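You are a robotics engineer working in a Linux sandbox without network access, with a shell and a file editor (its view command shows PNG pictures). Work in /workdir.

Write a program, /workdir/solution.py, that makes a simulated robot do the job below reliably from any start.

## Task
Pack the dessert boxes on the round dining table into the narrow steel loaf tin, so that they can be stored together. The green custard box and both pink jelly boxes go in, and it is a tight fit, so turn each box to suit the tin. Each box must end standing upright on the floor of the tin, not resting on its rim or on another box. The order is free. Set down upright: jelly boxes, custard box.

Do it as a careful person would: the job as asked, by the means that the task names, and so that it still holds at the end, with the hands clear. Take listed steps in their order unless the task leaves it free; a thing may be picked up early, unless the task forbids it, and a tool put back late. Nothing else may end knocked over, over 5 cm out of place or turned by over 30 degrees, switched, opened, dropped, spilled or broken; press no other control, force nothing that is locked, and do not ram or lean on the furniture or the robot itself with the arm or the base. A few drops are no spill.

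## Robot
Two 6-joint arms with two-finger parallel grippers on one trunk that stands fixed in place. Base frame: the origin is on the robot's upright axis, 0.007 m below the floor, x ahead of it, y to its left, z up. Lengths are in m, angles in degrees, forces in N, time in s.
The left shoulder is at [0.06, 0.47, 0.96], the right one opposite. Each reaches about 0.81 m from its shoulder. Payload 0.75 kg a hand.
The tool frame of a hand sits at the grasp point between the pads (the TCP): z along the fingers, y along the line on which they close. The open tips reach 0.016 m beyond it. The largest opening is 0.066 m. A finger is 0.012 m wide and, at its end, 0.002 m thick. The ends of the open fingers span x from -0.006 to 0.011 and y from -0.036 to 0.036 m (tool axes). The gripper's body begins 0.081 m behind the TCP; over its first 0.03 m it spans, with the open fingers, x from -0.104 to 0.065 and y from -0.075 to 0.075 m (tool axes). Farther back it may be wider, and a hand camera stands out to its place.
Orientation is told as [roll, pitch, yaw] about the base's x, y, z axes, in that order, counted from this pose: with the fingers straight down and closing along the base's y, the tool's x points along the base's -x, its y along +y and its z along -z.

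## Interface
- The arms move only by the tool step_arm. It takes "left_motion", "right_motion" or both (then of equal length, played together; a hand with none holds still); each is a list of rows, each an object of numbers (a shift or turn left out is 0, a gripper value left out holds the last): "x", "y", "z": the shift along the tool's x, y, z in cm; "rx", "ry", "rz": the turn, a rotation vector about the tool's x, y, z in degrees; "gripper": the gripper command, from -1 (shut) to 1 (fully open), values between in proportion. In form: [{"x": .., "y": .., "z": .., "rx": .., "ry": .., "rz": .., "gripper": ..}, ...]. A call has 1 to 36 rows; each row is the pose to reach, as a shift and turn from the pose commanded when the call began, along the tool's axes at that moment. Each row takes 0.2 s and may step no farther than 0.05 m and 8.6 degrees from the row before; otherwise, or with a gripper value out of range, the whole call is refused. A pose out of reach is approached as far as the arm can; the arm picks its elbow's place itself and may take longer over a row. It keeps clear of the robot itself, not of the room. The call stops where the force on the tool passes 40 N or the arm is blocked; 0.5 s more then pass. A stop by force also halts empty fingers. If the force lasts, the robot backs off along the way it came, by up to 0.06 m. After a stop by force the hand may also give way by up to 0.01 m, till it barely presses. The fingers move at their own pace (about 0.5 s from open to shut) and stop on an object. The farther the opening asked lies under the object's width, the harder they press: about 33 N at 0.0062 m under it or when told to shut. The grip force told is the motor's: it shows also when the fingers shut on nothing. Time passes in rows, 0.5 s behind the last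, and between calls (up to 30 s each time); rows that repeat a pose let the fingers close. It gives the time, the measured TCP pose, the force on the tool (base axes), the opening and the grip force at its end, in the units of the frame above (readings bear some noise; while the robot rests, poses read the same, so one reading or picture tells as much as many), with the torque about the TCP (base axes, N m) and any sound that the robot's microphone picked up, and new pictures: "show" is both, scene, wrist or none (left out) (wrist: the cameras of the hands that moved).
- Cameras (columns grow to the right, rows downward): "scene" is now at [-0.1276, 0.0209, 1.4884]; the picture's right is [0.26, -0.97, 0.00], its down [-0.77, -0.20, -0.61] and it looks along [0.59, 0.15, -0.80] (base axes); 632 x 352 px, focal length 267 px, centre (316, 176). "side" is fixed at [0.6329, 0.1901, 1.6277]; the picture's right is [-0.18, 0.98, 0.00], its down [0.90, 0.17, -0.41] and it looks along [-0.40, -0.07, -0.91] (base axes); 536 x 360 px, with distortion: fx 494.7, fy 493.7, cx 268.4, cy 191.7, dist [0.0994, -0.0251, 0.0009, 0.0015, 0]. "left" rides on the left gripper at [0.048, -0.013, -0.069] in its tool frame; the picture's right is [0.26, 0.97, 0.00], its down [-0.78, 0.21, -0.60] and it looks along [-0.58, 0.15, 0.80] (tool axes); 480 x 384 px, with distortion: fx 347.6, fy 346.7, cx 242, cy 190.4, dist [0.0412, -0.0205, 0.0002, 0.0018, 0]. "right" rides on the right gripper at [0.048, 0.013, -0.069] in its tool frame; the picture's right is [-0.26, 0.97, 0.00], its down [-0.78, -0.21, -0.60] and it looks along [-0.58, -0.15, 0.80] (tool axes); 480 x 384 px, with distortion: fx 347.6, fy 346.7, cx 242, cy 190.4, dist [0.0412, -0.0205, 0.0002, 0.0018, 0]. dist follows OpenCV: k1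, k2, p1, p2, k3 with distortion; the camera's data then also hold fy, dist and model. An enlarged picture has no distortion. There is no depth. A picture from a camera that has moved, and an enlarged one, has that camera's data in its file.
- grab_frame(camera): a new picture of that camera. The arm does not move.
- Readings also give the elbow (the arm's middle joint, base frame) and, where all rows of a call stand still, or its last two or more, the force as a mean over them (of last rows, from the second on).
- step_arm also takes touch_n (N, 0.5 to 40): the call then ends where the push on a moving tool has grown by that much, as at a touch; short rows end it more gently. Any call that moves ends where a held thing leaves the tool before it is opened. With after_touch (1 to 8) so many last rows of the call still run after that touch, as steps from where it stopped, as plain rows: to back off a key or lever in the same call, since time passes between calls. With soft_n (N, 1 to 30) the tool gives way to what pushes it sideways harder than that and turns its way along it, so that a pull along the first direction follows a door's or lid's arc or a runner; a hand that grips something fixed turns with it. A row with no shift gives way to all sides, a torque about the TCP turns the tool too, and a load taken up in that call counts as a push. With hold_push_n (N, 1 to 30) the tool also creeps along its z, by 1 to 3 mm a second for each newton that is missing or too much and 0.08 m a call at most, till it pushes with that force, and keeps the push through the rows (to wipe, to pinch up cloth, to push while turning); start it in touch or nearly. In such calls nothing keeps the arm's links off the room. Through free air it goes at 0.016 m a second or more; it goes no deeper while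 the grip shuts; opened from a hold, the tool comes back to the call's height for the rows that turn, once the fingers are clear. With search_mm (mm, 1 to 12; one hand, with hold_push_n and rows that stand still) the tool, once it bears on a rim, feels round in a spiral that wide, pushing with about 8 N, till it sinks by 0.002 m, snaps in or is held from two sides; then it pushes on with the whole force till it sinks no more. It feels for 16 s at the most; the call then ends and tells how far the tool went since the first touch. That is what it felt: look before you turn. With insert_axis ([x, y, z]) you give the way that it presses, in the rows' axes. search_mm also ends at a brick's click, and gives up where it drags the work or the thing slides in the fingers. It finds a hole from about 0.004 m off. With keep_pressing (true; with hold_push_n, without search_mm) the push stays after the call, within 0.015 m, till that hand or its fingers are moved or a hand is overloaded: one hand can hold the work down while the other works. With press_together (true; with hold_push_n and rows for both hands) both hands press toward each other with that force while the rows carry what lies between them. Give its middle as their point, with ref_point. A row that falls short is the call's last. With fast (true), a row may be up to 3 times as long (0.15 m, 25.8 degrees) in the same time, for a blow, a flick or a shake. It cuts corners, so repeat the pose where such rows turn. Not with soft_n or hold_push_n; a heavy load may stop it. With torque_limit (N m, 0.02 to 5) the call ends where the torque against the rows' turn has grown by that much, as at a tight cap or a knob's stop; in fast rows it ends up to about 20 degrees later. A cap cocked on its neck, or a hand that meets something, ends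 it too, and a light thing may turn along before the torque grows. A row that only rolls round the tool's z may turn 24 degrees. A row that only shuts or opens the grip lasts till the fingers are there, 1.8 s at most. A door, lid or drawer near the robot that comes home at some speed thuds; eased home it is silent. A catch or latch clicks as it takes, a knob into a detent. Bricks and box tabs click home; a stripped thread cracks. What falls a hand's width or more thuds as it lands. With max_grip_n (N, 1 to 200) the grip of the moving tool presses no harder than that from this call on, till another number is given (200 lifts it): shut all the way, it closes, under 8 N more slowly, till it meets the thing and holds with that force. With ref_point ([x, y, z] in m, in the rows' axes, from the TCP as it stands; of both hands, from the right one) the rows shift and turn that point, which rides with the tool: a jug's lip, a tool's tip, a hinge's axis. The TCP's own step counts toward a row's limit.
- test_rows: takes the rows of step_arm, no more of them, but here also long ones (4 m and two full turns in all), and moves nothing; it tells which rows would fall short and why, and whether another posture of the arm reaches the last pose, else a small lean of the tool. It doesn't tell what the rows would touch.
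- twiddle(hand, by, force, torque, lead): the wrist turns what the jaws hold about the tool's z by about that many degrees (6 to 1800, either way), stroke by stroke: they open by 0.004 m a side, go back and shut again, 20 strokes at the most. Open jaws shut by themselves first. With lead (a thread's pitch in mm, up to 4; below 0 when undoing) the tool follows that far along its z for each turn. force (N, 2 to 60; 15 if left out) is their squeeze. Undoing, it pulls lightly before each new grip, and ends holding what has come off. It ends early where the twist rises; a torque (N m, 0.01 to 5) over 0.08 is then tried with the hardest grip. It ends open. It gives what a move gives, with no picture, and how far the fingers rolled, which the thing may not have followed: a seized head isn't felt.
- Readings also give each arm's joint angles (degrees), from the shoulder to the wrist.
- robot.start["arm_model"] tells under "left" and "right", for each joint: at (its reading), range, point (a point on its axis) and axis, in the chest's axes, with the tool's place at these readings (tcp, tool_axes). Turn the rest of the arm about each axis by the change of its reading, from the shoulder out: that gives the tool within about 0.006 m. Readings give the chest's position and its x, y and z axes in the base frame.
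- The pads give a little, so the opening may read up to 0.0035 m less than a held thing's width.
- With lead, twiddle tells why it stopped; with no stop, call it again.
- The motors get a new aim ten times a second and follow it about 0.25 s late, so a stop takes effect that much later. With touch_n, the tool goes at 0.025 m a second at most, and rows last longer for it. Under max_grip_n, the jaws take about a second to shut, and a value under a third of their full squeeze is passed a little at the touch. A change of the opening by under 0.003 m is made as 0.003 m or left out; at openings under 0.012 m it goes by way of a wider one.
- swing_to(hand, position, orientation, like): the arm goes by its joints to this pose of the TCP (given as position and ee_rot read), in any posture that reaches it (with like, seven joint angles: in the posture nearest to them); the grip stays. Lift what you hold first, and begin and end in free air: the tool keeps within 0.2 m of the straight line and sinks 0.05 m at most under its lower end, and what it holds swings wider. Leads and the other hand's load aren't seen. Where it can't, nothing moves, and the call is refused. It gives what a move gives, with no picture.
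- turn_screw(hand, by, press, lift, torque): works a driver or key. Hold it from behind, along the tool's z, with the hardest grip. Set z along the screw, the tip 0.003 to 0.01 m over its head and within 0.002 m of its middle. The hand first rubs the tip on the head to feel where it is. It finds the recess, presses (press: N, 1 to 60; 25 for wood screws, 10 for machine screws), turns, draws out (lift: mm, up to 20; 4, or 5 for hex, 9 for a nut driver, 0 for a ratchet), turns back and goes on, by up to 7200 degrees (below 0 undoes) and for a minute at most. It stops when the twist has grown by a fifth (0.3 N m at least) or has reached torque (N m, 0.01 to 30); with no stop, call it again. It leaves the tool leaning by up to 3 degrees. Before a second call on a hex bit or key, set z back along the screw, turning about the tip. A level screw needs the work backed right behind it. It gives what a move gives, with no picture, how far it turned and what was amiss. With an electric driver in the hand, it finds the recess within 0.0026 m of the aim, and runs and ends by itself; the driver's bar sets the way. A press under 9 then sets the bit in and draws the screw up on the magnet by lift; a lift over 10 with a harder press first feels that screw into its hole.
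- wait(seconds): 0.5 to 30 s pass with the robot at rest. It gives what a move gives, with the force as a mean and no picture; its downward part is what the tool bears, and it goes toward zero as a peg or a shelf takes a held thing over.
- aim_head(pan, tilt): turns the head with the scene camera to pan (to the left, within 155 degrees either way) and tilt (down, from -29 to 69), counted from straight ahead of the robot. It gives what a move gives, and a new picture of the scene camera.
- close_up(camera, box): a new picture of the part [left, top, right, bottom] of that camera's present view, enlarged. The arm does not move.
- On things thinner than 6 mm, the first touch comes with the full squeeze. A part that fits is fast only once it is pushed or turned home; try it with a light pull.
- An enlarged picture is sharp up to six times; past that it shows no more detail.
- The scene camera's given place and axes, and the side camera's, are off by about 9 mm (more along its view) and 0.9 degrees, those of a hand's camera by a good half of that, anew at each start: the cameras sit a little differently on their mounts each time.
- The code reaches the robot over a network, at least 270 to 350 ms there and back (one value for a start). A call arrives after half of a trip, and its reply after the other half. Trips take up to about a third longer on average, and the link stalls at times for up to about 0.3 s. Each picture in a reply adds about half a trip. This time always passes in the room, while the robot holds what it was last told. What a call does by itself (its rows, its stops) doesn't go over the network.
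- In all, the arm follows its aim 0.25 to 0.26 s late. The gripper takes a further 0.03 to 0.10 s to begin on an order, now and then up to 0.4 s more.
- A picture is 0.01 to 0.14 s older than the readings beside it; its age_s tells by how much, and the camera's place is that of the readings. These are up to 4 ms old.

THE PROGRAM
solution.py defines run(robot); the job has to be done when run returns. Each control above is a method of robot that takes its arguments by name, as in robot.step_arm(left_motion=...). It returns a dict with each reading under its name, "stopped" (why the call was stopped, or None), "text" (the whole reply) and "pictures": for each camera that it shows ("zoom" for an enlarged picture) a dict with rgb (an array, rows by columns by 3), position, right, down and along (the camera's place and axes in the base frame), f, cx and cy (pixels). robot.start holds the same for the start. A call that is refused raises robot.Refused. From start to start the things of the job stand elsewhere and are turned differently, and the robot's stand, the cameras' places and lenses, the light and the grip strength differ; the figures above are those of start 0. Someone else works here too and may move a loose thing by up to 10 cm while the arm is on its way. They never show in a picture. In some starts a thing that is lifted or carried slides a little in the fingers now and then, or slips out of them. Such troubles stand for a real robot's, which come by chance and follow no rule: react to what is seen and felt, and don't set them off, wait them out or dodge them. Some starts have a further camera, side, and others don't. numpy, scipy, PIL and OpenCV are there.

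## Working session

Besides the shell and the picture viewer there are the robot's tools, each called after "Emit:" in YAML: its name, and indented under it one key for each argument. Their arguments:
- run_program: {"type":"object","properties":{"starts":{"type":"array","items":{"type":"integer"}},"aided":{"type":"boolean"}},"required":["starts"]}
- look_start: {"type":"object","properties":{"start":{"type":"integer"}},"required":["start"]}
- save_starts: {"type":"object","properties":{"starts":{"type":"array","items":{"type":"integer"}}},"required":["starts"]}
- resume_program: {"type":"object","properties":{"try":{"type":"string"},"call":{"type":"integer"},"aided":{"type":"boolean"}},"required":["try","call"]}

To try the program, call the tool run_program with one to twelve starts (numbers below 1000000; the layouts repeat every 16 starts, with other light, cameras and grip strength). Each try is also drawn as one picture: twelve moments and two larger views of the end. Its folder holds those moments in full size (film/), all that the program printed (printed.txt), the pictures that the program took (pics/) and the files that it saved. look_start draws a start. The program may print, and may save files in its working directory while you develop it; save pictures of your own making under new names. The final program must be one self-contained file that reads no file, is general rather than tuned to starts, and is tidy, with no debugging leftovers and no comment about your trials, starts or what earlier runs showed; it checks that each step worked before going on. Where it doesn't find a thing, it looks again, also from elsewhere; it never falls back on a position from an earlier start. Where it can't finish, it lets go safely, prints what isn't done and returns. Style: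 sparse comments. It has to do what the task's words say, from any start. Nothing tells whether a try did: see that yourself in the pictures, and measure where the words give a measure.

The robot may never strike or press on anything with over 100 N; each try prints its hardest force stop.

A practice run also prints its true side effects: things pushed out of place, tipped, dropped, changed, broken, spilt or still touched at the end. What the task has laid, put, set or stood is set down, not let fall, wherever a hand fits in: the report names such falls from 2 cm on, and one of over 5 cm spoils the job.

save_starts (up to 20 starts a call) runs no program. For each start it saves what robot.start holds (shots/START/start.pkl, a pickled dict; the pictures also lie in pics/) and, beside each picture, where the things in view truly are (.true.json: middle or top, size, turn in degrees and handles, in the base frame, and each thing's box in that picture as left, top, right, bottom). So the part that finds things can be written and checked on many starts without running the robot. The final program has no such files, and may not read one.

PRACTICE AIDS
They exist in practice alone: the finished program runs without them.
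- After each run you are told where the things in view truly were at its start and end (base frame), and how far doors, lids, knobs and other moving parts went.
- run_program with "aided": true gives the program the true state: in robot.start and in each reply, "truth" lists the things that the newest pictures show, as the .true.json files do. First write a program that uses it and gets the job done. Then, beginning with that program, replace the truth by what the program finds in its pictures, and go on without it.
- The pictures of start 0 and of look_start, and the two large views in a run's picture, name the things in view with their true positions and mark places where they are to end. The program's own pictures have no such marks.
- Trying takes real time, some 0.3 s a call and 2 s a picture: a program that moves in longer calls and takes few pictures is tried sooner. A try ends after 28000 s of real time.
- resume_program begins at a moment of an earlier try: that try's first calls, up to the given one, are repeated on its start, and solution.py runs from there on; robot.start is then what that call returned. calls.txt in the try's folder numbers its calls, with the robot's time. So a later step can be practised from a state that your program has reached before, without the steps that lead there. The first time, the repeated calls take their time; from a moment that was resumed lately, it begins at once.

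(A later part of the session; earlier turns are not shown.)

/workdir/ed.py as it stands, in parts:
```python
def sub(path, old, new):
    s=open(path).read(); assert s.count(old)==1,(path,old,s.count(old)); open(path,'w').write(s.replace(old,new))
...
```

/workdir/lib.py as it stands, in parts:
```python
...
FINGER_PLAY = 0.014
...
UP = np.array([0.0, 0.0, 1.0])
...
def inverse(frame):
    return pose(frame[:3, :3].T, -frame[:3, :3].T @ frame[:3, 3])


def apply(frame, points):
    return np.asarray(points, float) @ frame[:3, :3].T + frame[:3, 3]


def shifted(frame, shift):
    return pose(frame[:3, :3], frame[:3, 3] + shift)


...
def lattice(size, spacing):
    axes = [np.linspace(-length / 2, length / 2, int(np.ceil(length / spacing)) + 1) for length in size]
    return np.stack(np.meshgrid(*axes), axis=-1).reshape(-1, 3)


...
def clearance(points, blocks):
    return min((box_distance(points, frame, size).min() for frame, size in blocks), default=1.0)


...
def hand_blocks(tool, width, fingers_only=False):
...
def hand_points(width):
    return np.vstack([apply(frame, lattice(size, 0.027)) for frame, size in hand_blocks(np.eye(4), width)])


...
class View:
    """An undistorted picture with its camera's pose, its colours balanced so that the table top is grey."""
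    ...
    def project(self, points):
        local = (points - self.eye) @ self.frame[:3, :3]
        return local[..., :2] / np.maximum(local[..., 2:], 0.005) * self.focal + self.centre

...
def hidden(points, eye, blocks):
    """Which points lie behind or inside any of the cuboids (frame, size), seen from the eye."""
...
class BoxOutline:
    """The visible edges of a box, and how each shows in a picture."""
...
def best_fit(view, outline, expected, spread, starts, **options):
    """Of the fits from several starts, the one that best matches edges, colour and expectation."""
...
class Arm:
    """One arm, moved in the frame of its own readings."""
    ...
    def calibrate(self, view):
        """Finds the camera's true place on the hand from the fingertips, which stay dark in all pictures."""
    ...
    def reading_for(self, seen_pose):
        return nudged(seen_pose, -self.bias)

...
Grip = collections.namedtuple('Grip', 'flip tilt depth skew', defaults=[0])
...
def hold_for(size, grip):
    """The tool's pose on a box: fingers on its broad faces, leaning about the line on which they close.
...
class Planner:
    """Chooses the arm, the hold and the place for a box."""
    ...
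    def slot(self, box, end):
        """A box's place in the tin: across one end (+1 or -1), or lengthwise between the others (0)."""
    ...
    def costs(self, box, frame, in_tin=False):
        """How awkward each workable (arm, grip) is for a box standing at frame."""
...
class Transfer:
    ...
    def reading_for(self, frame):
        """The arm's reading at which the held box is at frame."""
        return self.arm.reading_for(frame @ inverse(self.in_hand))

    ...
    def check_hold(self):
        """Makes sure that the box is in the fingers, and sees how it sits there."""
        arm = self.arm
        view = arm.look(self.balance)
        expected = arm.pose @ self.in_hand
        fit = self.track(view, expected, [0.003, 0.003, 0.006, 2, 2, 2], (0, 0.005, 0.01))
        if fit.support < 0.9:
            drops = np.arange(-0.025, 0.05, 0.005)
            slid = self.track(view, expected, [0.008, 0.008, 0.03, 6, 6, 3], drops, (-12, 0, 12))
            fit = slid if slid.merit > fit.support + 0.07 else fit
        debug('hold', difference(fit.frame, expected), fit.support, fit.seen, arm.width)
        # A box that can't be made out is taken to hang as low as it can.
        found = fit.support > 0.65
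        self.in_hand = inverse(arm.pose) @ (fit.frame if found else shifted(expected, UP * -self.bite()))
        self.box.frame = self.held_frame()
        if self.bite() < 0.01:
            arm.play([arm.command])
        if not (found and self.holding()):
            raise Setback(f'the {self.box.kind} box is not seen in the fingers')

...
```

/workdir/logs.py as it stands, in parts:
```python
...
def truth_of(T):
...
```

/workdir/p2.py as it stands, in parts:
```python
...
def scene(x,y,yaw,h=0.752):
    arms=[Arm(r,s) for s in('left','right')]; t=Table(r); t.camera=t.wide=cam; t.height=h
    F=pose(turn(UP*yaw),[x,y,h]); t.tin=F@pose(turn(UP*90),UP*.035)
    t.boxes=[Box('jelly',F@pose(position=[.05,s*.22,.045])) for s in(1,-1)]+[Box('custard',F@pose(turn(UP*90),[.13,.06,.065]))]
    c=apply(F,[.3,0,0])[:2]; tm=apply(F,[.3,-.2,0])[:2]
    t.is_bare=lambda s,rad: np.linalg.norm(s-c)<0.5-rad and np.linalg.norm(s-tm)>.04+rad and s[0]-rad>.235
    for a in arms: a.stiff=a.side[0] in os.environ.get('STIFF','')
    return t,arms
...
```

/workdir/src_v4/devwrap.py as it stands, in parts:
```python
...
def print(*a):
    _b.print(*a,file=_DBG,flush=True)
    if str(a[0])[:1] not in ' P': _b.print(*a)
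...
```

```bash
cd /workdir && cat lib.py && cat > p3.py <<'E'
from p2 import *
def table_for(a,end):
    t,arms=scene(*a); p=Planner(t,arms)
    other=t.boxes[0 if end==-1 else 1]; box=t.boxes[1 if end==-1 else 0]
    other.frame=p.slot(other,-end)
    print(a,end)
    frame=p.slot(box,end)
    obstacles=t.obstacles(box); lift=UP*.092; opening=round(box.size[1]+FINGER_PLAY,3)
    foot = apply(shifted(frame, lift), lattice(box.size * [1, 1, 0], 0.015) - UP * box.size[2] * 0.4)
    C=p.costs(box,frame,True)
    for arm in arms:
      for flip in (0,180):
        for tilt in range(-50,36,5):
            s=''
            for depth in (.018,.003):
                g=Grip(flip,tilt,depth); tool=frame@hold_for(box.size,g); rd=arm.reading_for(tool)
                ease=min(arm.ease(rd),arm.ease(shifted(rd,lift)))
                room=clearance(apply(tool,hand_points(opening)),obstacles)
                bl=hidden(foot,t.camera.eye,hand_blocks(shifted(tool,lift),opening)).mean()
                s+='  | ease %5.1f room %5.1f blind %.2f cost %5.1f'%(ease*1e3,room*1e3,bl,C.get((arm,g),np.nan))
            if ease>0: print(arm.side,flip,tilt,s)
if __name__=='__main__':
    table_for((.431,.112,3),-1)
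    table_for((.43,-.069,0),1)
E
python3 p3.py
```

```text
"""Packs two jelly boxes and a custard box upright into a loaf tin.

The jelly boxes stand across the two ends of the tin, the custard box lengthwise between them.
"""
import collections
import functools
import itertools

import cv2
import numpy as np
from scipy import ndimage, optimize
from scipy.spatial.transform import Rotation

SIZES = {'jelly': np.array([0.078, 0.028, 0.090]), 'custard': np.array([0.090, 0.048, 0.130])}
TIN_SIZE = np.array([0.220, 0.110, 0.070])
TIN_FLOOR = np.array([0.198, 0.088, 0.004])
MAX_OPENING = 0.066
FINGER_PLAY = 0.014
FINGERTIP = 0.016
FINGERS_DOWN = np.diag([-1.0, 1.0, -1.0])
UP = np.array([0.0, 0.0, 1.0])


class Setback(Exception):
    """A step did not work; the table has to be looked at again."""


# ---------------------------------------------------------------- geometry

def turn(vector):
    return cv2.Rodrigues(np.radians(np.asarray(vector, float)))[0]


def turn_vector(rotation):
    return Rotation.from_matrix(rotation).as_rotvec(degrees=True)


def pose(rotation=np.eye(3), position=(0, 0, 0)):
    result = np.eye(4)
    result[:3, :3], result[:3, 3] = rotation, position
    return result


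def inverse(frame):
    return pose(frame[:3, :3].T, -frame[:3, :3].T @ frame[:3, 3])


def apply(frame, points):
    return np.asarray(points, float) @ frame[:3, :3].T + frame[:3, 3]


def shifted(frame, shift):
    return pose(frame[:3, :3], frame[:3, 3] + shift)


def at_level(frame, level):
    return shifted(frame, UP * (level - frame[2, 3]))


def nudged(frame, step):
    """Shifts a frame (m) and turns it about its own origin (degrees), both in world axes."""
    return pose(turn(step[3:]) @ frame[:3, :3], frame[:3, 3] + step[:3])


def difference(goal, frame):
    return np.r_[goal[:3, 3] - frame[:3, 3], turn_vector(goal[:3, :3] @ frame[:3, :3].T)]


def apart(first, second):
    step = difference(first, second)
    return np.linalg.norm(step[:3]), np.linalg.norm(step[3:])


def heading(frame):
    return np.degrees(np.arctan2(frame[1, 0], frame[0, 0]))


def lean(frame):
    return np.degrees(np.arccos(np.clip(frame[2, 2], -1, 1)))


def wrap(angle, period=360.0):
    return (angle + period / 2) % period - period / 2


def unit(vector):
    return vector / np.maximum(np.linalg.norm(vector, axis=-1, keepdims=True), 1e-12)


def corners(size):
    return np.array(list(itertools.product((-0.5, 0.5), repeat=3))) * size


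def lattice(size, spacing):
    axes = [np.linspace(-length / 2, length / 2, int(np.ceil(length / spacing)) + 1) for length in size]
    return np.stack(np.meshgrid(*axes), axis=-1).reshape(-1, 3)


def box_distance(points, frame, size):
    """Signed distance of points from a cuboid."""
    excess = np.abs(apply(inverse(frame), points)) - np.asarray(size) / 2
    return np.linalg.norm(np.maximum(excess, 0), axis=-1) + np.minimum(excess.max(axis=-1), 0)


def clearance(points, blocks):
    return min((box_distance(points, frame, size).min() for frame, size in blocks), default=1.0)


def rod(start, end, thickness):
    way = unit(end - start)
    side = unit(np.cross(UP + [1e-6, 0, 0], way))
    frame = pose(np.column_stack([way, side, np.cross(way, side)]), (start + end) / 2)
    return frame, np.array([np.linalg.norm(end - start), 0, 0]) + thickness


def stand_block():
    """The platform that carries the arms."""
    return pose(position=[-0.15, 0, 0.82]), (0.6, 1.4, 0.19)


def tin_blocks(tin):
    length, width, height = TIN_SIZE + [0, 0, 0.005]
    return ([(tin @ pose(position=[0, side * width / 2, 0]), (length, 0.008, height)) for side in (-1, 1)]
            + [(tin @ pose(position=[side * length / 2, 0, 0]), (0.008, width, height)) for side in (-1, 1)])


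def hand_blocks(tool, width, fingers_only=False):
    spans = []
    for back, half, thick in ((0.016, 0.012, 0.007), (0.0, 0.016, 0.013), (-0.016, 0.02, 0.02),
                              (-0.032, 0.025, 0.03), (-0.048, 0.027, 0.038), (-0.064, 0.027, 0.042)):
        spans += [((-half, half), (side * width / 2, side * (width / 2 + thick)), (back - 0.017, back))
                  for side in (-1, 1)]
    if not fingers_only:
        spans += [((-0.034, 0.034), (-0.09, 0.09), (-0.104, -0.081)),
                  ((0.04, 0.064), (-0.024, 0.024), (-0.086, -0.066)),
                  ((-0.106, -0.03), (-0.025, 0.025), (-0.145, -0.081)),
                  ((-0.04, 0.04), (-0.04, 0.04), (-0.235, -0.104))]
    return [(tool @ pose(position=np.mean(span, axis=1)), np.ptp(span, axis=1)) for span in spans]


@functools.lru_cache
def hand_points(width):
    return np.vstack([apply(frame, lattice(size, 0.027)) for frame, size in hand_blocks(np.eye(4), width)])


# ---------------------------------------------------------------- pictures

def grey_balance(rgb):
    colours = cv2.blur(rgb, (5, 5))[::4, ::4].reshape(-1, 3) + 1
    paleness = colours.min(axis=1) * (colours.min(axis=1) > 0.68 * colours.max(axis=1))
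    grey = np.median(colours[paleness >= np.percentile(paleness, 55)], axis=0)
    return grey.mean() / grey


class View:
    """An undistorted picture with its camera's pose, its colours balanced so that the table top is grey."""

    def __init__(self, picture, balance=None):
        self.focal = np.array([picture['f'], picture.get('fy', picture['f'])])
        self.centre = np.array([picture['cx'], picture['cy']]) - 0.5
        axes = np.column_stack([picture['right'], picture['down'], picture['along']])
        self.frame = pose(Rotation.from_matrix(axes).as_matrix(), picture['position'])
        rgb = np.ascontiguousarray(picture['rgb'], np.float32)
        self.shape = rgb.shape[:2]
        if picture.get('dist') is not None:
            lens = np.array([[self.focal[0], 0, self.centre[0]], [0, self.focal[1], self.centre[1]], [0, 0, 1]])
            maps = cv2.initUndistortRectifyMap(lens, np.array(picture['dist'], float), None, lens,
                                               self.shape[::-1], cv2.CV_32FC1)
            rgb = cv2.remap(rgb, *maps, cv2.INTER_LINEAR, borderMode=cv2.BORDER_REPLICATE)
        self.balance = grey_balance(rgb) if balance is None else balance
        self.rgb = cv2.GaussianBlur(rgb, (0, 0), 0.7) * self.balance

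    @property
    def eye(self):
        return self.frame[:3, 3]

    def project(self, points):
        local = (points - self.eye) @ self.frame[:3, :3]
        return local[..., :2] / np.maximum(local[..., 2:], 0.005) * self.focal + self.centre

    def ray(self, pixel):
        return unit(self.frame[:3, :3] @ np.r_[(pixel - self.centre) / self.focal, 1])

    def at_height(self, pixel, height):
        ray = self.ray(pixel)
        return self.eye + ray * (height - self.eye[2]) / min(ray[2], -0.05)

    def scale(self, point):
        """Pixels per metre at a point."""
        return self.focal[0] / max((point - self.eye) @ self.frame[:3, 2], 0.02)

    def contains(self, pixels, border=3):
        return ((pixels >= border) & (pixels <= np.array(self.shape[::-1]) - 1 - border)).all(axis=-1)

    def sample(self, pixels):
        return cv2.remap(self.rgb, np.clip(pixels, -9, 9999).astype(np.float32), None, cv2.INTER_LINEAR,
                         borderMode=cv2.BORDER_REPLICATE)


def tint(rgb, kind):
    """How strongly colours show the pink of a jelly box or the green of the custard box."""
    red, green, blue = rgb[..., 0], rgb[..., 1], rgb[..., 2]
    high, middle, low, hues = (red, blue, green, (0.0, 0.7)) if kind == 'jelly' else (green, red, blue, (0.2, 1.15))
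    hue = (middle - low) / np.maximum(high - low, 1)
    vivid = np.maximum(high - low, 0) / (high + low + 20) * np.clip(np.minimum(hue - hues[0], hues[1] - hue) * 14, 0, 1)
    if kind == 'jelly':
        return vivid
    rest = np.maximum(red, blue)
    return np.maximum(vivid, np.minimum(3 * (green - rest) / (green + rest + 20) - 0.06, 0.3))


def hidden(points, eye, blocks):
    """Which points lie behind or inside any of the cuboids (frame, size), seen from the eye."""
    result = np.zeros(points.shape[:-1], bool)
    for frame, size in blocks:
        back = inverse(frame)
        origin = apply(back, eye)
        ways = apply(back, points) - origin + 1e-12
        first, second = (-np.asarray(size) / 2 - origin) / ways, (np.asarray(size) / 2 - origin) / ways
        enter, leave = np.minimum(first, second).max(axis=-1), np.maximum(first, second).min(axis=-1)
        result |= (enter < leave) & (enter < 1) & (leave > 0)
    return result


class BoxOutline:
    """The visible edges of a box, and how each shows in a picture."""

    BEVEL = 0.0003
    # Cosines of the viewing angle between which a face gets its colour back from the gloss.
    GLOSSY = (0.15, 0.35)

    def __init__(self, kind):
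        self.kind, self.size = kind, SIZES[kind]

    def edges(self, frame, eye):
        """For each edge: its ends, a point on its better seen face, its style and its weight."""
        local_eye = apply(inverse(frame), eye)
        for axis, signs in itertools.product(range(3), itertools.product((-1, 1), repeat=2)):
            normals = np.delete(np.eye(3), axis, axis=0) * np.array(signs)[:, None]
            middle = normals.sum(axis=0) * (self.size / 2 - self.BEVEL)
            facing = normals @ unit(local_eye - middle)
            weight = np.interp(facing.max(), self.GLOSSY, (0, 1))
            if weight > 0:
                half = np.eye(3)[axis] * (self.size / 2 - 0.002)
                face = normals[facing.argmax()] * self.size / 2
                style = 'crease' if facing.min() > 0.03 else 'border'
                yield apply(frame, [middle - half, middle + half]), apply(frame, face), style, weight

    def plausible(self, style, colours, margin):
        tints = tint(colours, self.kind)
        inside, outside = np.roll(tints, 3, axis=1), np.roll(tints, -3, axis=1)
        if style == 'crease':
            return 0.7 * np.clip(inside / 0.1 - 0.5, 0, 1)
        # Print on the box has more of the box's colour beyond it; a true border has not.
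        beyond = np.roll(ndimage.maximum_filter1d(tints, margin - 3), -((margin + 4) // 2), axis=1)
        return 0.25 + 0.75 * np.clip((inside - (outside + 3 * beyond) / 4) / np.maximum(0.7 * inside, 0.1), -0.3, 1)


class RimOutline:
    """Both edges of the rolled rim along each side of the tin."""

    RADIUS = 0.0025
    MIDDLE = np.array([0.1118, 0.0568, 0.035])

    def edges(self, frame, eye):
        middle = self.MIDDLE
        for axis, side in itertools.product((0, 1), (-1, 1)):
            ends = np.tile(middle * [side, side, 1], (2, 1))
            ends[:, axis] = np.array([-1, 1]) * (middle[axis] - 0.012)
            ends = apply(frame, ends)
            wallward = unit(np.cross(ends[1] - ends[0], ends[0] - eye))
            wallward *= -np.sign(wallward @ (UP + 0.1 * side * frame[:3, 1 - axis]))
            yield ends + wallward * self.RADIUS, ends[0], 'wall', 1.0
            yield ends - wallward * self.RADIUS, ends[0], 'free', 1.0

    def plausible(self, style, colours, margin):
        light = colours.sum(axis=-1)
        return np.where(np.roll(light, 2, axis=1) > np.roll(light, -2, axis=1), 1.0, 0.0 if style == 'wall' else 0.6)


class Fit:
    """Moves an outline from an expected pose onto the edges in a picture.

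    spread gives how far the pose may be off: three shifts (m) and three turns (degrees) about the pivot.
    seen counts the edges in view, and support is the share of them that the picture bears out.
    merit is like support, but low where few edges are in view.
    """

    SAMPLES = 24

    def __init__(self, view, outline, expected, spread, blocks=(), start=None, pivot=None, search=0.0, reach=0.005):
        self.view, self.outline, self.blocks = view, outline, blocks
        self.spread = np.maximum(spread, 1e-5)
        self.pivot = pose(position=expected[:3, 3] if pivot is None else pivot)
        self.from_pivot = inverse(self.pivot) @ expected
        self.frame = expected if start is None else start
        scale = view.scale(self.frame[:3, 3])
        self.noise = 0.3 + 0.00025 * scale
        if search:
            self.slide(int(search * scale) + 2)
        for share in (1, 0.7, 0.4, 0.25):
            self.adjust(int(reach * share * scale) + 2)
        self.seen = borne_out = 0.0
        for _, _, strength, weights in self.traces(int(1 + self.noise)):
            self.seen += weights.mean()
            borne_out += (np.clip(strength.max(axis=1) / 0.3, 0, 1) * weights).mean()
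        self.support = (borne_out + 0.2) / (self.seen + 0.2)
        self.merit = borne_out / max(self.seen, 1.5)

    def state(self):
        return difference(self.frame @ inverse(self.from_pivot), self.pivot) / self.spread

    def frame_at(self, state):
        return nudged(self.pivot, state * self.spread) @ self.from_pivot

    def traces(self, radius):
        """For each edge: points on it, its normal in the picture, edge strengths across it and the points' weights."""
        view = self.view
        margin = int(np.clip(0.012 * view.scale(self.frame[:3, 3]), 8, 24))
        for ends, inside, style, weight in self.outline.edges(self.frame, view.eye):
            points = np.linspace(ends[0], ends[1], self.SAMPLES)
            pixels = view.project(points)
            seen = view.contains(pixels) & ~hidden(points, view.eye, self.blocks)
            if seen.sum() < 4 or np.ptp(pixels[seen], axis=0).max() < 8:
                continue
            along = unit(pixels[seen][-1] - pixels[seen][0])
            normal = np.array([along[1], -along[0]])
            normal *= np.sign(normal @ (pixels[seen][0] - view.project(inside)))
            grid = pixels[:, None] + np.arange(-radius - margin, radius + margin + 1)[:, None] * normal
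            colours = sum(view.sample(grid + along * shift) for shift in (-1.5, 0, 1.5)) / 3
            slope = 2 * np.linalg.norm(np.gradient(colours, axis=1), axis=-1)
            slope /= ndimage.uniform_filter1d(np.linalg.norm(colours, axis=-1), 7) + 40
            strength = slope / (slope + 0.1) * self.outline.plausible(style, colours, margin) * view.contains(grid)
            yield points, normal, strength[:, margin:-margin] * seen[:, None], seen * weight

    def slide(self, radius):
        shifts = np.mgrid[-radius:radius + 1, -radius:radius + 1].reshape(2, -1).T
        shifts = shifts[np.linalg.norm(shifts, axis=1) <= radius]
        score = np.zeros(len(shifts))
        for _, normal, strength, weights in self.traces(radius):
            profile = weights @ ndimage.maximum_filter1d(strength ** 2, 5)
            score += profile[np.round(shifts @ normal).astype(int) + radius]
        shift = shifts[np.argmax(score * (1 - 0.2 * (shifts ** 2).sum(axis=1) / radius ** 2))]
        middle = self.frame[:3, 3]
        effect = (self.view.project(middle + np.eye(3) * 0.001) - self.view.project(middle)).T * 1000 * self.spread[:3]
        if score.max() > 0:
            self.frame = shifted(self.frame, np.linalg.pinv(effect) @ shift * self.spread[:3])

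    def best_line(self, strength, radius):
< truncated lines 350-1200 >
...the head camera."""
        arm, table, box = self.arm, self.table, self.box
        bias_at_grasp = arm.bias.copy()
        for tolerance in np.linspace(1, 2.5, 6) * (3 if self.end is None else 1):
            self.check_hold()
            view = table.zoom((table.tin[:3, 3] + box.frame[:3, 3]) / 2, 0.135)
            rim = table.fit_tin(view, table.tin, arm.blocks() + [other.block(0.003) for other in table.boxes], 0.006)
            debug('rim', difference(rim.frame, table.tin), rim.support, rim.seen)
            if self.end is not None and (rim.support < 0.8 or apart(rim.frame, table.tin)[0] > 0.003):
                before = self.target
                table.survey(arm.blocks(), box)
                self.retarget()
                if np.dot(apart(before, self.target), [1, 0.001]) > 0.012:
                    self.cross(self.lift())
                    continue
            expected = nudged(arm.pose, bias_at_grasp) @ self.in_hand
            starts = [shifted(box.frame, [x, y, 0]) for x, y in itertools.product((0, -0.012, 0.012), repeat=2)]
            fit = best_fit(view, self.outline, expected, [0.008, 0.008, 0.0012, 1.5, 1.3, 0.8], starts, search=0.01,
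                           reach=0.004, pivot=arm.seen_pose[:3, 3], blocks=arm.blocks() + table.obstacles(box))
            debug('held', difference(fit.frame, expected), fit.support, fit.seen, 'off', difference(fit.frame, self.above(self.target)))
            if fit.support > 0.65:
                arm.bias = difference(fit.frame @ inverse(self.in_hand), arm.pose)
            elif fit.seen > 2:
                break
            miss = difference(self.above(self.target), self.held_frame())
            if np.linalg.norm(miss[:2]) < 0.002 * tolerance and np.linalg.norm(miss[3:]) < 1.5 * tolerance:
                return
            arm.settle(self.reading_for(self.above(self.target)))
        raise Setback(f'the {box.kind} box could not be lined up with its place')

    def height(self):
        return self.held_frame()[2, 3] - self.target[2, 3]

    def set_down(self):
        """Lowers the box till it stands, and only then opens the fingers."""
        for stop in (0.04, 0.012):
            steps = max(int(np.ceil((self.height() - stop) / 0.012)), 0)
            for rise in np.linspace(self.height(), stop, steps + 1)[1:]:
                self.lower_to(rise)
            self.check_hold()
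        self.touch_down()
        if self.height() > 0.007:
            self.check_hold()
            if self.height() > 0.009:
                raise Setback(f'the {self.box.kind} box does not get down to the floor')
        self.release()

    def lower_to(self, rise):
        """Gives up where the hand lags by more than its friction explains."""
        lag = 0.0
        while lag < 0.022:
            self.arm.move(self.reading_for(shifted(self.target, UP * rise)), pace=0.008)
            debug('lower', rise, difference(self.held_frame(), shifted(self.target, UP * rise)))
            if self.height() < rise + 0.006:
                return
            lag += self.height() - rise
        raise Setback(f'the {self.box.kind} box meets something on its way down')

    def touch_down(self):
        """Creeps down till the hand no longer follows, then takes the pressure off."""
        arm = self.arm
        commands, heights, window = [arm.command], [self.height()], 4
        while len(heights) < window or heights[-window] - heights[-1] > 0.0025:
            if heights[-1] < -0.045:
                raise Setback(f'the {self.box.kind} box finds no ground')
            arm.play([shifted(arm.command, UP * -0.0025)] * 2)
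            commands.append(arm.command)
            heights.append(self.height())
            window = 4 if heights[-1] < 0.007 else 8
        debug('touch', *(round(level * 1000, 1) for level in heights), difference(self.held_frame(), self.target))
        arm.play([shifted(commands[-window], UP * 0.003)])

    def release(self):
        self.in_hand = None
        self.arm.set_opening(self.box.size[1] + FINGER_PLAY)
        self.box.frame = self.target

    def give_back(self):
        """Stands a box that is still in the fingers on the table again; failing that, on what is below it."""
        arm, box, table = self.arm, self.box, self.table
        for attempt in range(6 if self.lifted else 0):
            try:
                arm.play([arm.command])
                if not self.holding():
                    return
                box.frame, self.target = self.held_frame(), self.source
                if attempt >= 2:
                    self.touch_down()
                    break
                if clearance(apply(self.source, lattice(box.size, 0.015)), table.obstacles(box)) < 0.008:
                    self.target = max(self.planner.resting_places(box), default=self.source,
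                                      key=lambda spot: arm.ease(self.reading_for(spot)))
                self.cross(self.lift())
                self.set_down()
                return
            except Setback as setback:
                print(f'Putting the box back: {setback}')
        if self.in_hand is not None:
            self.release()

    def withdraw(self):
        arm = self.arm
        if arm.seen_pose[2, 3] < self.table.height + self.box.size[2] + 0.03:
            top = arm.within_reach(shifted(arm.pose, UP * 0.06))
            try:
                arm.move(nudged(arm.pose, 0.25 * difference(top, arm.pose)), pace=0.008)
                arm.move(top, pace=0.015)
            except Setback:
                arm.move(top, pace=0.004)
        park(arm, self.table)


class Drag(Transfer):
    """Turns or slides a box on the table without lifting it."""

    def bring(self):
        arm = self.arm
        if arm.width < self.box.size[1] - 0.005:
            raise Setback(f'the fingers have missed the {self.box.kind} box')
        change = difference(self.target, self.source)
        frames = [nudged(self.source, part * change) for part in np.linspace(0.1, 1, 10)]
        arm.move(*map(self.reading_for, frames), straight=True)
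        self.release()

    def release(self):
        self.in_hand = None
        self.arm.set_opening(MAX_OPENING)


# ---------------------------------------------------------------- the job

def next_transfer(planner):
    """Jelly boxes go first; a box in the tin is moved again only where it is in the way of the rest."""
    table = planner.table
    waiting = [box for box in table.boxes if table.stands(box) and not table.in_tin(box)]
    groups = [[box for box in waiting if box.kind == kind] for kind in ('jelly', 'custard')]
    packed = sorted(filter(table.in_tin, table.boxes), key=planner.misplacement, reverse=True)
    groups += [[box] for box in packed if waiting and planner.misplacement(box) > 0.006]
    for boxes in groups:
        plans = [(way, box) for box in boxes for way in [planner.plan(box)] if way]
        if plans:
            way, box = min(plans, key=lambda plan: plan[0].cost)
            debug('PLAN', box.kind, way.cost, way.arm.side, *way.grip, way.end, way.target)
            return (Drag if way.grip.skew else Transfer)(planner, box, way)
    return None


def run(robot):
    table = Table(robot)
    arms = [Arm(robot, side) for side in ('left', 'right')]
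    planner = Planner(table, arms)
    total = sum(Table.COUNTS.values())
    viewpoints = [(0, 52, 0.0), (12, 46, 0.1), (-12, 58, 0.1), (0, 52, 0.05)]
    fruitless, aimed = 0, None
    for remaining in reversed(range(20)):
        pan, tilt, outward = viewpoints[fruitless]
        fruitless += 1
        try:
            for arm in arms:
                park(arm, table, outward)
            if aimed != (pan, tilt):
                table.aim(pan, tilt)
                aimed = pan, tilt
            table.survey(glances=[glance(arm) for arm in arms if fruitless > 2])
            if sum(map(table.in_tin, table.boxes)) == total:
                print('All three boxes stand in the tin.')
                return
            if remaining and (len(table.boxes) == total or fruitless == len(viewpoints)):
                transfer = next_transfer(planner)
                if transfer:
                    fruitless = 0
                    transfer.run()
        except Setback as setback:
            print(f'Looking again: {setback}')
        for arm, other in zip(arms, arms[::-1]):
            if not arm.bias[3:].any():
                arm.bias[:3] = other.bias[:3]
        if fruitless == len(viewpoints):
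            break
    for kind, count in Table.COUNTS.items():
        packed = sum(table.in_tin(box) for box in table.boxes if box.kind == kind)
        if packed < count:
            print(f'Not done: {count - packed} {kind} box(es) not standing in the tin.')

def debug(*a): pass
(0.431, 0.112, 3) -1
left 0 -50   | ease  52.4 room  -1.0 blind 1.00 cost   nan  | ease  55.9 room   5.0 blind 1.00 cost  10.6
left 0 -45   | ease  53.8 room  -1.0 blind 1.00 cost   nan  | ease  57.1 room   5.0 blind 1.00 cost  10.1
left 0 -40   | ease  54.5 room  -1.0 blind 1.00 cost   nan  | ease  57.6 room   5.0 blind 1.00 cost   9.8
left 0 -35   | ease  54.5 room  -1.0 blind 1.00 cost   nan  | ease  57.5 room   5.0 blind 1.00 cost   9.4
left 0 -30   | ease  53.8 room  -1.0 blind 1.00 cost   nan  | ease  56.6 room   5.0 blind 1.00 cost   9.2
left 0 -25   | ease  52.3 room  -1.0 blind 1.00 cost   nan  | ease  54.9 room   5.0 blind 1.00 cost   8.9
left 0 -20   | ease  50.1 room  -1.0 blind 1.00 cost   nan  | ease  49.8 room   5.0 blind 0.86 cost   3.8
left 0 -15   | ease  43.9 room  -0.6 blind 0.86 cost   nan  | ease  39.6 room   5.0 blind 0.57 cost   3.9
left 0 -10   | ease  33.6 room   0.7 blind 0.57 cost   nan  | ease  29.3 room   5.0 blind 0.43 cost   4.4
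left 0 -5   | ease  23.2 room   2.1 blind 0.43 cost   nan  | ease  19.0 room   5.2 blind 0.29 cost   5.9
left 0 0   | ease  12.9 room   3.5 blind 0.14 cost   5.6  | ease   8.6 room   5.6 blind 0.00 cost   9.2
left 180 0   | ease  12.9 room   3.5 blind 0.00 cost   5.2  | ease   8.6 room   5.6 blind 0.00 cost   8.8
left 180 5   | ease  23.2 room   2.1 blind 0.00 cost   nan  | ease  19.0 room   5.2 blind 0.00 cost   5.8
left 180 10   | ease  33.6 room   0.7 blind 0.14 cost   nan  | ease  29.3 room   5.0 blind 0.00 cost   4.6
left 180 15   | ease  43.9 room  -0.6 blind 0.29 cost   nan  | ease  39.6 room   5.0 blind 0.00 cost   4.5
left 180 20   | ease  50.1 room  -1.0 blind 0.43 cost   nan  | ease  49.8 room   5.0 blind 0.14 cost   4.8
left 180 25   | ease  52.3 room  -1.0 blind 0.57 cost   nan  | ease  54.9 room   5.0 blind 0.29 cost   5.6
left 180 30   | ease  53.8 room  -1.0 blind 0.43 cost   nan  | ease  56.6 room   5.0 blind 0.43 cost   6.4
left 180 35   | ease  54.5 room  -1.0 blind 0.71 cost   nan  | ease  57.5 room   5.0 blind 0.43 cost   7.4
right 0 -50   | ease  31.7 room  -1.0 blind 1.00 cost   nan  | ease  34.8 room   5.0 blind 1.00 cost  11.1
right 0 -45   | ease  31.9 room  -1.0 blind 1.00 cost   nan  | ease  34.8 room   5.0 blind 1.00 cost  10.7
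right 0 -40   | ease  31.3 room  -1.0 blind 1.00 cost   nan  | ease  31.7 room   5.0 blind 1.00 cost  10.5
right 0 -35   | ease  25.9 room  -1.0 blind 1.00 cost   nan  | ease  22.6 room   5.0 blind 1.00 cost  11.1
right 0 -30   | ease  16.5 room  -1.0 blind 1.00 cost   nan  | ease  12.9 room   5.0 blind 1.00 cost  13.2
right 0 -25   | ease   6.6 room  -1.0 blind 1.00 cost   nan  | ease   2.9 room   5.0 blind 1.00 cost   nan
right 180 25   | ease   6.6 room  -1.0 blind 0.57 cost   nan  | ease   2.9 room   5.0 blind 0.29 cost   nan
right 180 30   | ease  16.5 room  -1.0 blind 0.43 cost   nan  | ease  12.9 room   5.0 blind 0.43 cost  10.4
right 180 35   | ease  25.9 room  -1.0 blind 0.71 cost   nan  | ease  22.6 room   5.0 blind 0.43 cost   8.9
(0.43, -0.069, 0) 1
left 0 -50   | ease  45.0 room  -1.0 blind 1.00 cost   nan  | ease  48.3 room   5.0 blind 1.00 cost  10.6
left 0 -45   | ease  46.0 room  -1.0 blind 1.00 cost   nan  | ease  49.2 room   5.0 blind 1.00 cost  10.2
left 0 -40   | ease  46.3 room  -1.0 blind 1.00 cost   nan  | ease  49.3 room   5.0 blind 1.00 cost   9.8
left 0 -35   | ease  45.8 room  -1.0 blind 1.00 cost   nan  | ease  48.6 room   5.0 blind 1.00 cost   9.4
left 0 -30   | ease  44.6 room  -1.0 blind 1.00 cost   nan  | ease  47.2 room   5.0 blind 1.00 cost   9.2
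left 0 -25   | ease  41.4 room  -1.0 blind 1.00 cost   nan  | ease  37.5 room   5.0 blind 1.00 cost   9.3
left 0 -20   | ease  31.4 room  -1.0 blind 1.00 cost   nan  | ease  27.4 room   5.0 blind 0.86 cost   4.7
left 0 -15   | ease  21.2 room  -0.6 blind 0.86 cost   nan  | ease  17.1 room   5.0 blind 0.71 cost   6.4
left 0 -10   | ease  10.8 room   0.7 blind 0.57 cost   nan  | ease   6.7 room   5.0 blind 0.43 cost   nan
left 180 10   | ease  10.8 room   0.7 blind 0.14 cost   nan  | ease   6.7 room   5.0 blind 0.00 cost   nan
left 180 15   | ease  21.2 room  -0.6 blind 0.29 cost   nan  | ease  17.1 room   5.0 blind 0.14 cost   7.0
left 180 20   | ease  31.4 room  -1.0 blind 0.43 cost   nan  | ease  27.4 room   5.0 blind 0.29 cost   5.8
left 180 25   | ease  41.4 room  -1.0 blind 0.57 cost   nan  | ease  37.5 room   5.0 blind 0.29 cost   5.9
left 180 30   | ease  44.6 room  -1.0 blind 0.57 cost   nan  | ease  47.2 room   5.0 blind 0.43 cost   6.4
left 180 35   | ease  45.8 room  -1.0 blind 0.71 cost   nan  | ease  48.6 room   5.0 blind 0.43 cost   7.4
right 0 -50   | ease  42.4 room  -1.0 blind 1.00 cost   nan  | ease  45.6 room   5.0 blind 1.00 cost  10.6
right 0 -45   | ease  43.3 room  -1.0 blind 1.00 cost   nan  | ease  46.4 room   5.0 blind 1.00 cost  10.2
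right 0 -40   | ease  43.5 room  -1.0 blind 1.00 cost   nan  | ease  46.4 room   5.0 blind 1.00 cost   9.8
right 0 -35   | ease  42.9 room  -1.0 blind 1.00 cost   nan  | ease  45.6 room   5.0 blind 1.00 cost   9.4
right 0 -30   | ease  41.5 room  -1.0 blind 1.00 cost   nan  | ease  40.5 room   5.0 blind 1.00 cost   9.4
right 0 -25   | ease  34.7 room  -1.0 blind 1.00 cost   nan  | ease  30.8 room   5.0 blind 1.00 cost   9.7
right 0 -20   | ease  24.8 room  -1.0 blind 1.00 cost   nan  | ease  20.8 room   5.0 blind 0.86 cost   5.7
right 0 -15   | ease  14.7 room  -0.6 blind 0.86 cost   nan  | ease  10.6 room   5.0 blind 0.71 cost   8.5
right 0 -10   | ease   4.4 room   0.7 blind 0.57 cost   nan  | ease   0.3 room   5.0 blind 0.43 cost   nan
right 180 10   | ease   4.4 room   0.7 blind 0.14 cost   nan  | ease   0.3 room   5.0 blind 0.00 cost   nan
right 180 15   | ease  14.7 room  -0.6 blind 0.29 cost   nan  | ease  10.6 room   5.0 blind 0.14 cost   9.1
right 180 20   | ease  24.8 room  -1.0 blind 0.43 cost   nan  | ease  20.8 room   5.0 blind 0.29 cost   6.7
right 180 25   | ease  34.7 room  -1.0 blind 0.57 cost   nan  | ease  30.8 room   5.0 blind 0.29 cost   6.3
right 180 30   | ease  41.5 room  -1.0 blind 0.57 cost   nan  | ease  40.5 room   5.0 blind 0.43 cost   6.6
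right 180 35   | ease  42.9 room  -1.0 blind 0.71 cost   nan  | ease  45.6 room   5.0 blind 0.43 cost   7.4
```

```bash
cd /workdir && cat build.sh; cat ed.py; sed -n '/^def best_fit/,/^def /p' src/vision.py; cat > wide.py <<'E'
import os; os.environ['OMP_NUM_THREADS']='1'; os.environ['OPENBLAS_NUM_THREADS']='1'
import pickle,glob,sys
from lib import *
from logs import truth_of
for f in sorted(glob.glob('runs/*/log.pkl')):
    if int(f.split('/')[1][:3])<9: continue
    try: L=pickle.load(open(f,'rb'))
    except Exception as e: continue
    pic=None; prev=None; n=-1; bal=None; base=None
    for name,kw,r in L:
        if name!='note':
            n+=1
            if name=='grab_frame' and kw['camera'] in('left','right'): pic=r['pictures'][kw['camera']]; tr=r.get('truth')
            continue
        if kw[0]=='sight': bal=View(pic).balance; base=None
        if kw[0]!='best_fit': continue
        d=kw[1]
        def err(fr):
            if not tr: return None
            T=[x for k,v in truth_of(tr).items() if k[0]==d['kind'][0] for x in v]
            return min((fr[:3,3]-x[:3,3] for x in T),key=np.linalg.norm,default=None)
        if list(d['spread'])==[0.003,0.003,0.006,2,2,2] and base is None: base=err(d['result'])
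        if list(d['spread'])==[0.008,0.008,0.03,6,6,3]:
            v=View(pic,bal); v.frame=d['frame']; s=''
            for x in (prev,d):
                ft=best_fit(v,BoxOutline(x['kind']),x['expected'],x['spread'],x['starts'],**x['options'])
                e=err(ft.frame)
                s+=' | sup %.2f merit %.2f seen %.2f borne %.2f err %s'%(ft.support,ft.merit,ft.seen,ft.support*ft.seen,'?' if e is None or base is None else '%.0f'%(1e3*np.linalg.norm(e-base)))
            print(f.split('/')[1],n,d['kind'][0],s,flush=True)
        prev=d
E
ls runs/*/log.pkl | wc -l; timeout 550 python3 wide.py | tail -70
```

```text
#!/bin/bash
# ./build.sh dev -> solution.py with logging; ./build.sh final -> clean file
cd /workdir; python3 -c "print('\n\n\n'.join(open(f'src/{n}.py').read().strip() for n in 'core vision arm table task'.split()))" > all.py
(cat all.py; echo; echo "def debug(*a): pass") > lib.py
if [ "$1" = final ]; then grep -v '^ *debug(' all.py > solution.py; else cat all.py src/devwrap.py > solution.py; fi
python3 -m py_compile solution.py && wc -l solution.py
def sub(path, old, new):
    s=open(path).read(); assert s.count(old)==1,(path,old,s.count(old)); open(path,'w').write(s.replace(old,new))
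def between(path, a, b, new):
    s=open(path).read(); assert s.count(a)==1,(path,a,s.count(a)); i=s.index(a); j=s.index(b,i) if b else len(s); open(path,'w').write(s[:i]+new+s[j:])
def best_fit(view, outline, expected, spread, starts, **options):
    """Of the fits from several starts, the one that best matches edges, colour and expectation."""
    fits = [Fit(view, outline, expected, spread, start=start, **options) for start in starts]
    colour = (tint(view.rgb, outline.kind) > 0.13).astype(np.uint8)
    colour = cv2.morphologyEx(colour, cv2.MORPH_CLOSE, np.ones((15, 15), np.uint8))
    covered = np.array([colour[silhouette(view, [(fit.frame, outline.size + 0.002)])].sum() for fit in fits])
    merits = [fit.merit + 0.01 * (fit.seen - (fit.state() ** 2).sum()) for fit in fits]
    return fits[np.argmax(merits + 0.6 * covered / (covered.max() + 1))]


def tin_candidates(view, table, count=4):
102
009_start66 133 j  | sup 0.89 merit 0.88 seen 4.00 borne 3.56 err 0 | sup 0.89 merit 0.88 seen 4.00 borne 3.56 err 0
009_start66 138 j  | sup 0.87 merit 0.87 seen 4.00 borne 3.50 err 1 | sup 0.87 merit 0.87 seen 4.00 borne 3.49 err 1
009_start66 144 j  | sup 0.86 merit 0.85 seen 4.00 borne 3.45 err 1 | sup 0.87 merit 0.86 seen 4.00 borne 3.48 err 0
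009_start66 148 j  | sup 0.87 merit 0.87 seen 4.00 borne 3.49 err 1 | sup 0.88 merit 0.87 seen 4.00 borne 3.52 err 1
009_start74 90 j  | sup 0.89 merit 0.88 seen 3.38 borne 3.00 err 0 | sup 0.93 merit 0.93 seen 3.21 borne 2.99 err 1
009_start74 99 j  | sup 0.88 merit 0.87 seen 3.46 borne 3.04 err 2 | sup 0.87 merit 0.86 seen 3.50 borne 3.05 err 2
009_start74 105 j  | sup 0.89 merit 0.89 seen 3.42 borne 3.06 err 2 | sup 0.92 merit 0.92 seen 3.21 borne 2.96 err 1
010_start81 30 j  | sup 0.29 merit 0.25 seen 4.00 borne 1.15 err ? | sup 1.00 merit 1.00 seen 3.54 borne 3.53 err ?
010_start85 128 j  | sup 0.52 merit 0.49 seen 2.79 borne 1.46 err ? | sup 0.96 merit 0.95 seen 2.83 borne 2.71 err ?
010_start85 190 j  | sup 0.90 merit 0.89 seen 3.50 borne 3.14 err ? | sup 0.91 merit 0.91 seen 4.00 borne 3.65 err ?
010_start85 200 j  | sup 0.89 merit 0.89 seen 3.54 borne 3.17 err ? | sup 0.90 merit 0.89 seen 3.46 borne 3.11 err ?
010_start85 241 c  | sup 0.73 merit 0.49 seen 1.08 borne 0.79 err ? | sup 0.96 merit 0.96 seen 2.88 borne 2.77 err ?
010_start86 135 c  | sup 0.90 merit 0.89 seen 2.38 borne 2.13 err ? | sup 0.90 merit 0.89 seen 2.38 borne 2.13 err ?
010_start86 142 c  | sup 0.88 merit 0.87 seen 2.42 borne 2.14 err ? | sup 0.93 merit 0.92 seen 2.17 borne 2.01 err ?
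010_start89 89 j  | sup 0.35 merit 0.31 seen 4.00 borne 1.39 err ? | sup 1.00 merit 1.00 seen 3.75 borne 3.75 err ?
010_start89 172 j  | sup 0.88 merit 0.88 seen 4.01 borne 3.54 err ? | sup 0.88 merit 0.88 seen 4.02 borne 3.54 err ?
010_start89 178 j  | sup 0.89 merit 0.88 seen 4.22 borne 3.75 err ? | sup 0.89 merit 0.88 seen 4.22 borne 3.75 err ?
010_start89 182 j  | sup 0.88 merit 0.88 seen 4.25 borne 3.75 err ? | sup 0.89 merit 0.88 seen 4.25 borne 3.76 err ?
010_start89 189 j  | sup 0.89 merit 0.88 seen 4.23 borne 3.76 err ? | sup 0.89 merit 0.89 seen 4.22 borne 3.76 err ?
010_start89 193 j  | sup 0.88 merit 0.87 seen 4.23 borne 3.72 err ? | sup 0.88 merit 0.87 seen 4.23 borne 3.72 err ?
015_start217 183 c  | sup 0.81 merit 0.79 seen 1.96 borne 1.59 err 0 | sup 0.82 merit 0.80 seen 1.92 borne 1.57 err 1
015_start217 190 c  | sup 0.78 merit 0.76 seen 1.96 borne 1.54 err 4 | sup 0.79 merit 0.77 seen 1.96 borne 1.56 err 4
015_start217 196 c  | sup 0.81 merit 0.79 seen 1.96 borne 1.58 err 6 | sup 0.82 merit 0.80 seen 1.96 borne 1.61 err 6
015_start217 201 c  | sup 0.82 merit 0.80 seen 1.92 borne 1.56 err 6 | sup 0.82 merit 0.81 seen 1.92 borne 1.58 err 6
015_start217 211 c  | sup 0.83 merit 0.81 seen 1.92 borne 1.59 err 4 | sup 0.84 merit 0.82 seen 1.92 borne 1.60 err 4
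015_start217 215 c  | sup 0.82 merit 0.80 seen 1.92 borne 1.58 err 4 | sup 0.83 merit 0.82 seen 1.92 borne 1.60 err 4
015_start30 101 j  | sup 0.89 merit 0.88 seen 4.00 borne 3.55 err 1 | sup 0.93 merit 0.93 seen 4.00 borne 3.73 err 6
015_start30 166 c  | sup 0.59 merit 0.55 seen 2.33 borne 1.37 err 0 | sup 0.67 merit 0.65 seen 2.38 borne 1.60 err 13
015_start30 170 c  | sup 0.24 merit 0.19 seen 3.00 borne 0.73 err 23 | sup 0.90 merit 0.89 seen 2.62 borne 2.35 err 8
015_start30 174 c  | sup 0.89 merit 0.89 seen 2.62 borne 2.35 err 6 | sup 0.91 merit 0.90 seen 2.62 borne 2.38 err 6
015_start78 102 j  | sup 0.87 merit 0.86 seen 4.00 borne 3.47 err 2 | sup 0.91 merit 0.91 seen 3.83 borne 3.50 err 9
017_start30 110 j  | sup 0.89 merit 0.88 seen 4.00 borne 3.56 err 2 | sup 0.92 merit 0.91 seen 4.00 borne 3.68 err 7
017_start78 47 j  | sup 0.90 merit 0.89 seen 4.00 borne 3.58 err 5 | sup 0.96 merit 0.96 seen 3.62 borne 3.47 err 7
018_start217 177 c  | sup 0.85 merit 0.84 seen 1.88 borne 1.60 err 0 | sup 0.85 merit 0.83 seen 1.88 borne 1.59 err 0
018_start217 184 c  | sup 0.82 merit 0.80 seen 1.88 borne 1.54 err 4 | sup 0.84 merit 0.82 seen 1.88 borne 1.57 err 4
018_start217 190 c  | sup 0.85 merit 0.84 seen 1.88 borne 1.60 err 7 | sup 0.87 merit 0.85 seen 1.88 borne 1.63 err 7
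018_start217 198 c  | sup 0.86 merit 0.84 seen 1.88 borne 1.61 err 7 | sup 0.87 merit 0.86 seen 1.88 borne 1.64 err 7
018_start217 207 c  | sup 0.84 merit 0.83 seen 1.88 borne 1.58 err 5 | sup 0.86 merit 0.84 seen 1.88 borne 1.61 err 5
018_start217 211 c  | sup 0.83 merit 0.81 seen 1.88 borne 1.56 err 5 | sup 0.85 merit 0.83 seen 1.88 borne 1.59 err 5
018_start30 107 j  | sup 0.89 merit 0.88 seen 4.00 borne 3.56 err 3 | sup 0.93 merit 0.93 seen 3.88 borne 3.60 err 7
029_start212 193 c  | sup 0.82 merit 0.81 seen 1.88 borne 1.55 err 0 | sup 0.83 merit 0.81 seen 1.88 borne 1.56 err 0
029_start212 200 c  | sup 0.89 merit 0.88 seen 1.96 borne 1.75 err 3 | sup 0.91 merit 0.90 seen 1.67 borne 1.52 err 1
029_start212 218 c  | sup 0.89 merit 0.88 seen 2.38 borne 2.11 err 4 | sup 0.89 merit 0.88 seen 2.38 borne 2.12 err 4
029_start30 107 j  | sup 0.90 merit 0.89 seen 4.00 borne 3.58 err 1 | sup 0.92 merit 0.92 seen 4.00 borne 3.68 err 8
029_start30 174 c  | sup 0.90 merit 0.89 seen 2.79 borne 2.50 err 0 | sup 0.90 merit 0.89 seen 2.79 borne 2.51 err 0
029_start635 268 c  | sup 0.88 merit 0.87 seen 2.62 borne 2.31 err 4 | sup 0.91 merit 0.90 seen 1.79 borne 1.64 err 13
032_start3011 244 c  | sup 0.89 merit 0.88 seen 1.58 borne 1.41 err 3 | sup 0.89 merit 0.88 seen 1.58 borne 1.41 err 3
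032_start66661 239 c  | sup 0.89 merit 0.88 seen 3.08 borne 2.75 err 1 | sup 0.98 merit 0.97 seen 1.88 borne 1.83 err 15
032_start66661 256 c  | sup 0.87 merit 0.86 seen 1.79 borne 1.57 err 19 | sup 0.96 merit 0.96 seen 2.92 borne 2.81 err 3
```

```bash
cd /workdir && python3 - <<'E'
from ed import sub
sub('src/core.py','''    for back, half, thick in ((0.016, 0.012, 0.007), (0.0, 0.016, 0.013), (-0.016, 0.02, 0.02),
                              (-0.032, 0.025, 0.03), (-0.048, 0.027, 0.038), (-0.064, 0.027, 0.042)):''',
'''    for back, half, thick in ((0.016, 0.012, 0.007), (0.0, 0.016, 0.0085), (-0.007, 0.016, 0.013), (-0.016, 0.02, 0.02),
                              (-0.032, 0.025, 0.03), (-0.048, 0.027, 0.038), (-0.064, 0.027, 0.042)):''')
sub('src/task.py','''            fit = slid if slid.merit > fit.support + 0.07 else fit
''','''            if slid.merit > fit.support + 0.07 and slid.support * slid.seen > fit.support * fit.seen:
                fit = slid
''')
E
./build.sh dev; python3 - <<'E'
import pickle,cv2
from lib import *
L=pickle.load(open('runs/032_start66661/log.pkl','rb'))
class R: pass
r=R(); r.start=L[0][2]
arm=Arm(r,'left')
C=[x for x in L if x[0]!='note']
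out=[]
for n in (10,166):
    v=View(C[n][2]['pictures']['left']); arm.pose=v.frame@inverse(arm.nominal_mount); arm.calibrate(v)
v.frame=arm.mount
img=cv2.resize(np.clip((v.rgb/255)**0.55*255,0,255).astype(np.uint8),None,fx=2.5,fy=2.5)
for z,x,t in ((0.016,0.011,0.002),(0,0.012,0.007),(-0.007,0.0137,0.0085),(-0.017,0.016,0.013),(-0.033,0.02,0.02)):
    for s in(-1,1):
        p=(v.project(np.array([[x,s*.033,z],[x,s*(.033+t),z]]))*2.5).astype(int)
        cv2.line(img,tuple(map(int,p[0])),tuple(map(int,p[1])),(255,255,0),1)
cv2.imwrite('taper.png',img[...,::-1])
E
python3 p3.py | awk '/^\(/ || /left/' | cut -c1-120 | grep -v "cost   nan  |.*cost   nan" | awk 'NR<22'
```

```text
1429 solution.py
(0.431, 0.112, 3) -1
left 0 -50   | ease  52.4 room  -1.0 blind 1.00 cost   nan  | ease  55.9 room   5.0 blind 1.00 cost  10.6
left 0 -45   | ease  53.8 room  -1.0 blind 1.00 cost   nan  | ease  57.1 room   5.0 blind 1.00 cost  10.1
left 0 -40   | ease  54.5 room  -1.0 blind 1.00 cost   nan  | ease  57.6 room   5.0 blind 1.00 cost   9.8
left 0 -35   | ease  54.5 room   0.1 blind 1.00 cost   nan  | ease  57.5 room   5.0 blind 1.00 cost   9.4
left 0 -30   | ease  53.8 room   1.6 blind 1.00 cost   nan  | ease  56.6 room   5.0 blind 1.00 cost   9.2
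left 0 -25   | ease  52.3 room   3.1 blind 1.00 cost   6.9  | ease  54.9 room   5.0 blind 1.00 cost   8.9
left 0 -20   | ease  50.1 room   3.5 blind 1.00 cost   6.7  | ease  49.8 room   5.0 blind 0.86 cost   3.8
left 0 -15   | ease  43.9 room   3.5 blind 0.86 cost   1.6  | ease  39.6 room   5.0 blind 0.57 cost   3.9
left 0 -10   | ease  33.6 room   3.6 blind 0.57 cost   2.1  | ease  29.3 room   5.0 blind 0.43 cost   4.4
left 0 -5   | ease  23.2 room   4.1 blind 0.43 cost   2.9  | ease  19.0 room   5.2 blind 0.29 cost   5.9
left 0 0   | ease  12.9 room   4.9 blind 0.14 cost   5.4  | ease   8.6 room   5.6 blind 0.00 cost   9.2
left 180 0   | ease  12.9 room   4.9 blind 0.00 cost   5.1  | ease   8.6 room   5.6 blind 0.00 cost   8.8
left 180 5   | ease  23.2 room   4.1 blind 0.00 cost   2.8  | ease  19.0 room   5.2 blind 0.00 cost   5.8
left 180 10   | ease  33.6 room   3.6 blind 0.14 cost   2.3  | ease  29.3 room   5.0 blind 0.00 cost   4.6
left 180 15   | ease  43.9 room   3.5 blind 0.29 cost   2.2  | ease  39.6 room   5.0 blind 0.00 cost   4.5
left 180 20   | ease  50.1 room   3.5 blind 0.43 cost   2.7  | ease  49.8 room   5.0 blind 0.14 cost   4.8
left 180 25   | ease  52.3 room   3.1 blind 0.57 cost   3.5  | ease  54.9 room   5.0 blind 0.29 cost   5.6
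left 180 30   | ease  53.8 room   1.6 blind 0.43 cost   nan  | ease  56.6 room   5.0 blind 0.43 cost   6.4
left 180 35   | ease  54.5 room   0.1 blind 0.71 cost   nan  | ease  57.5 room   5.0 blind 0.43 cost   7.4
(0.43, -0.069, 0) 1
```

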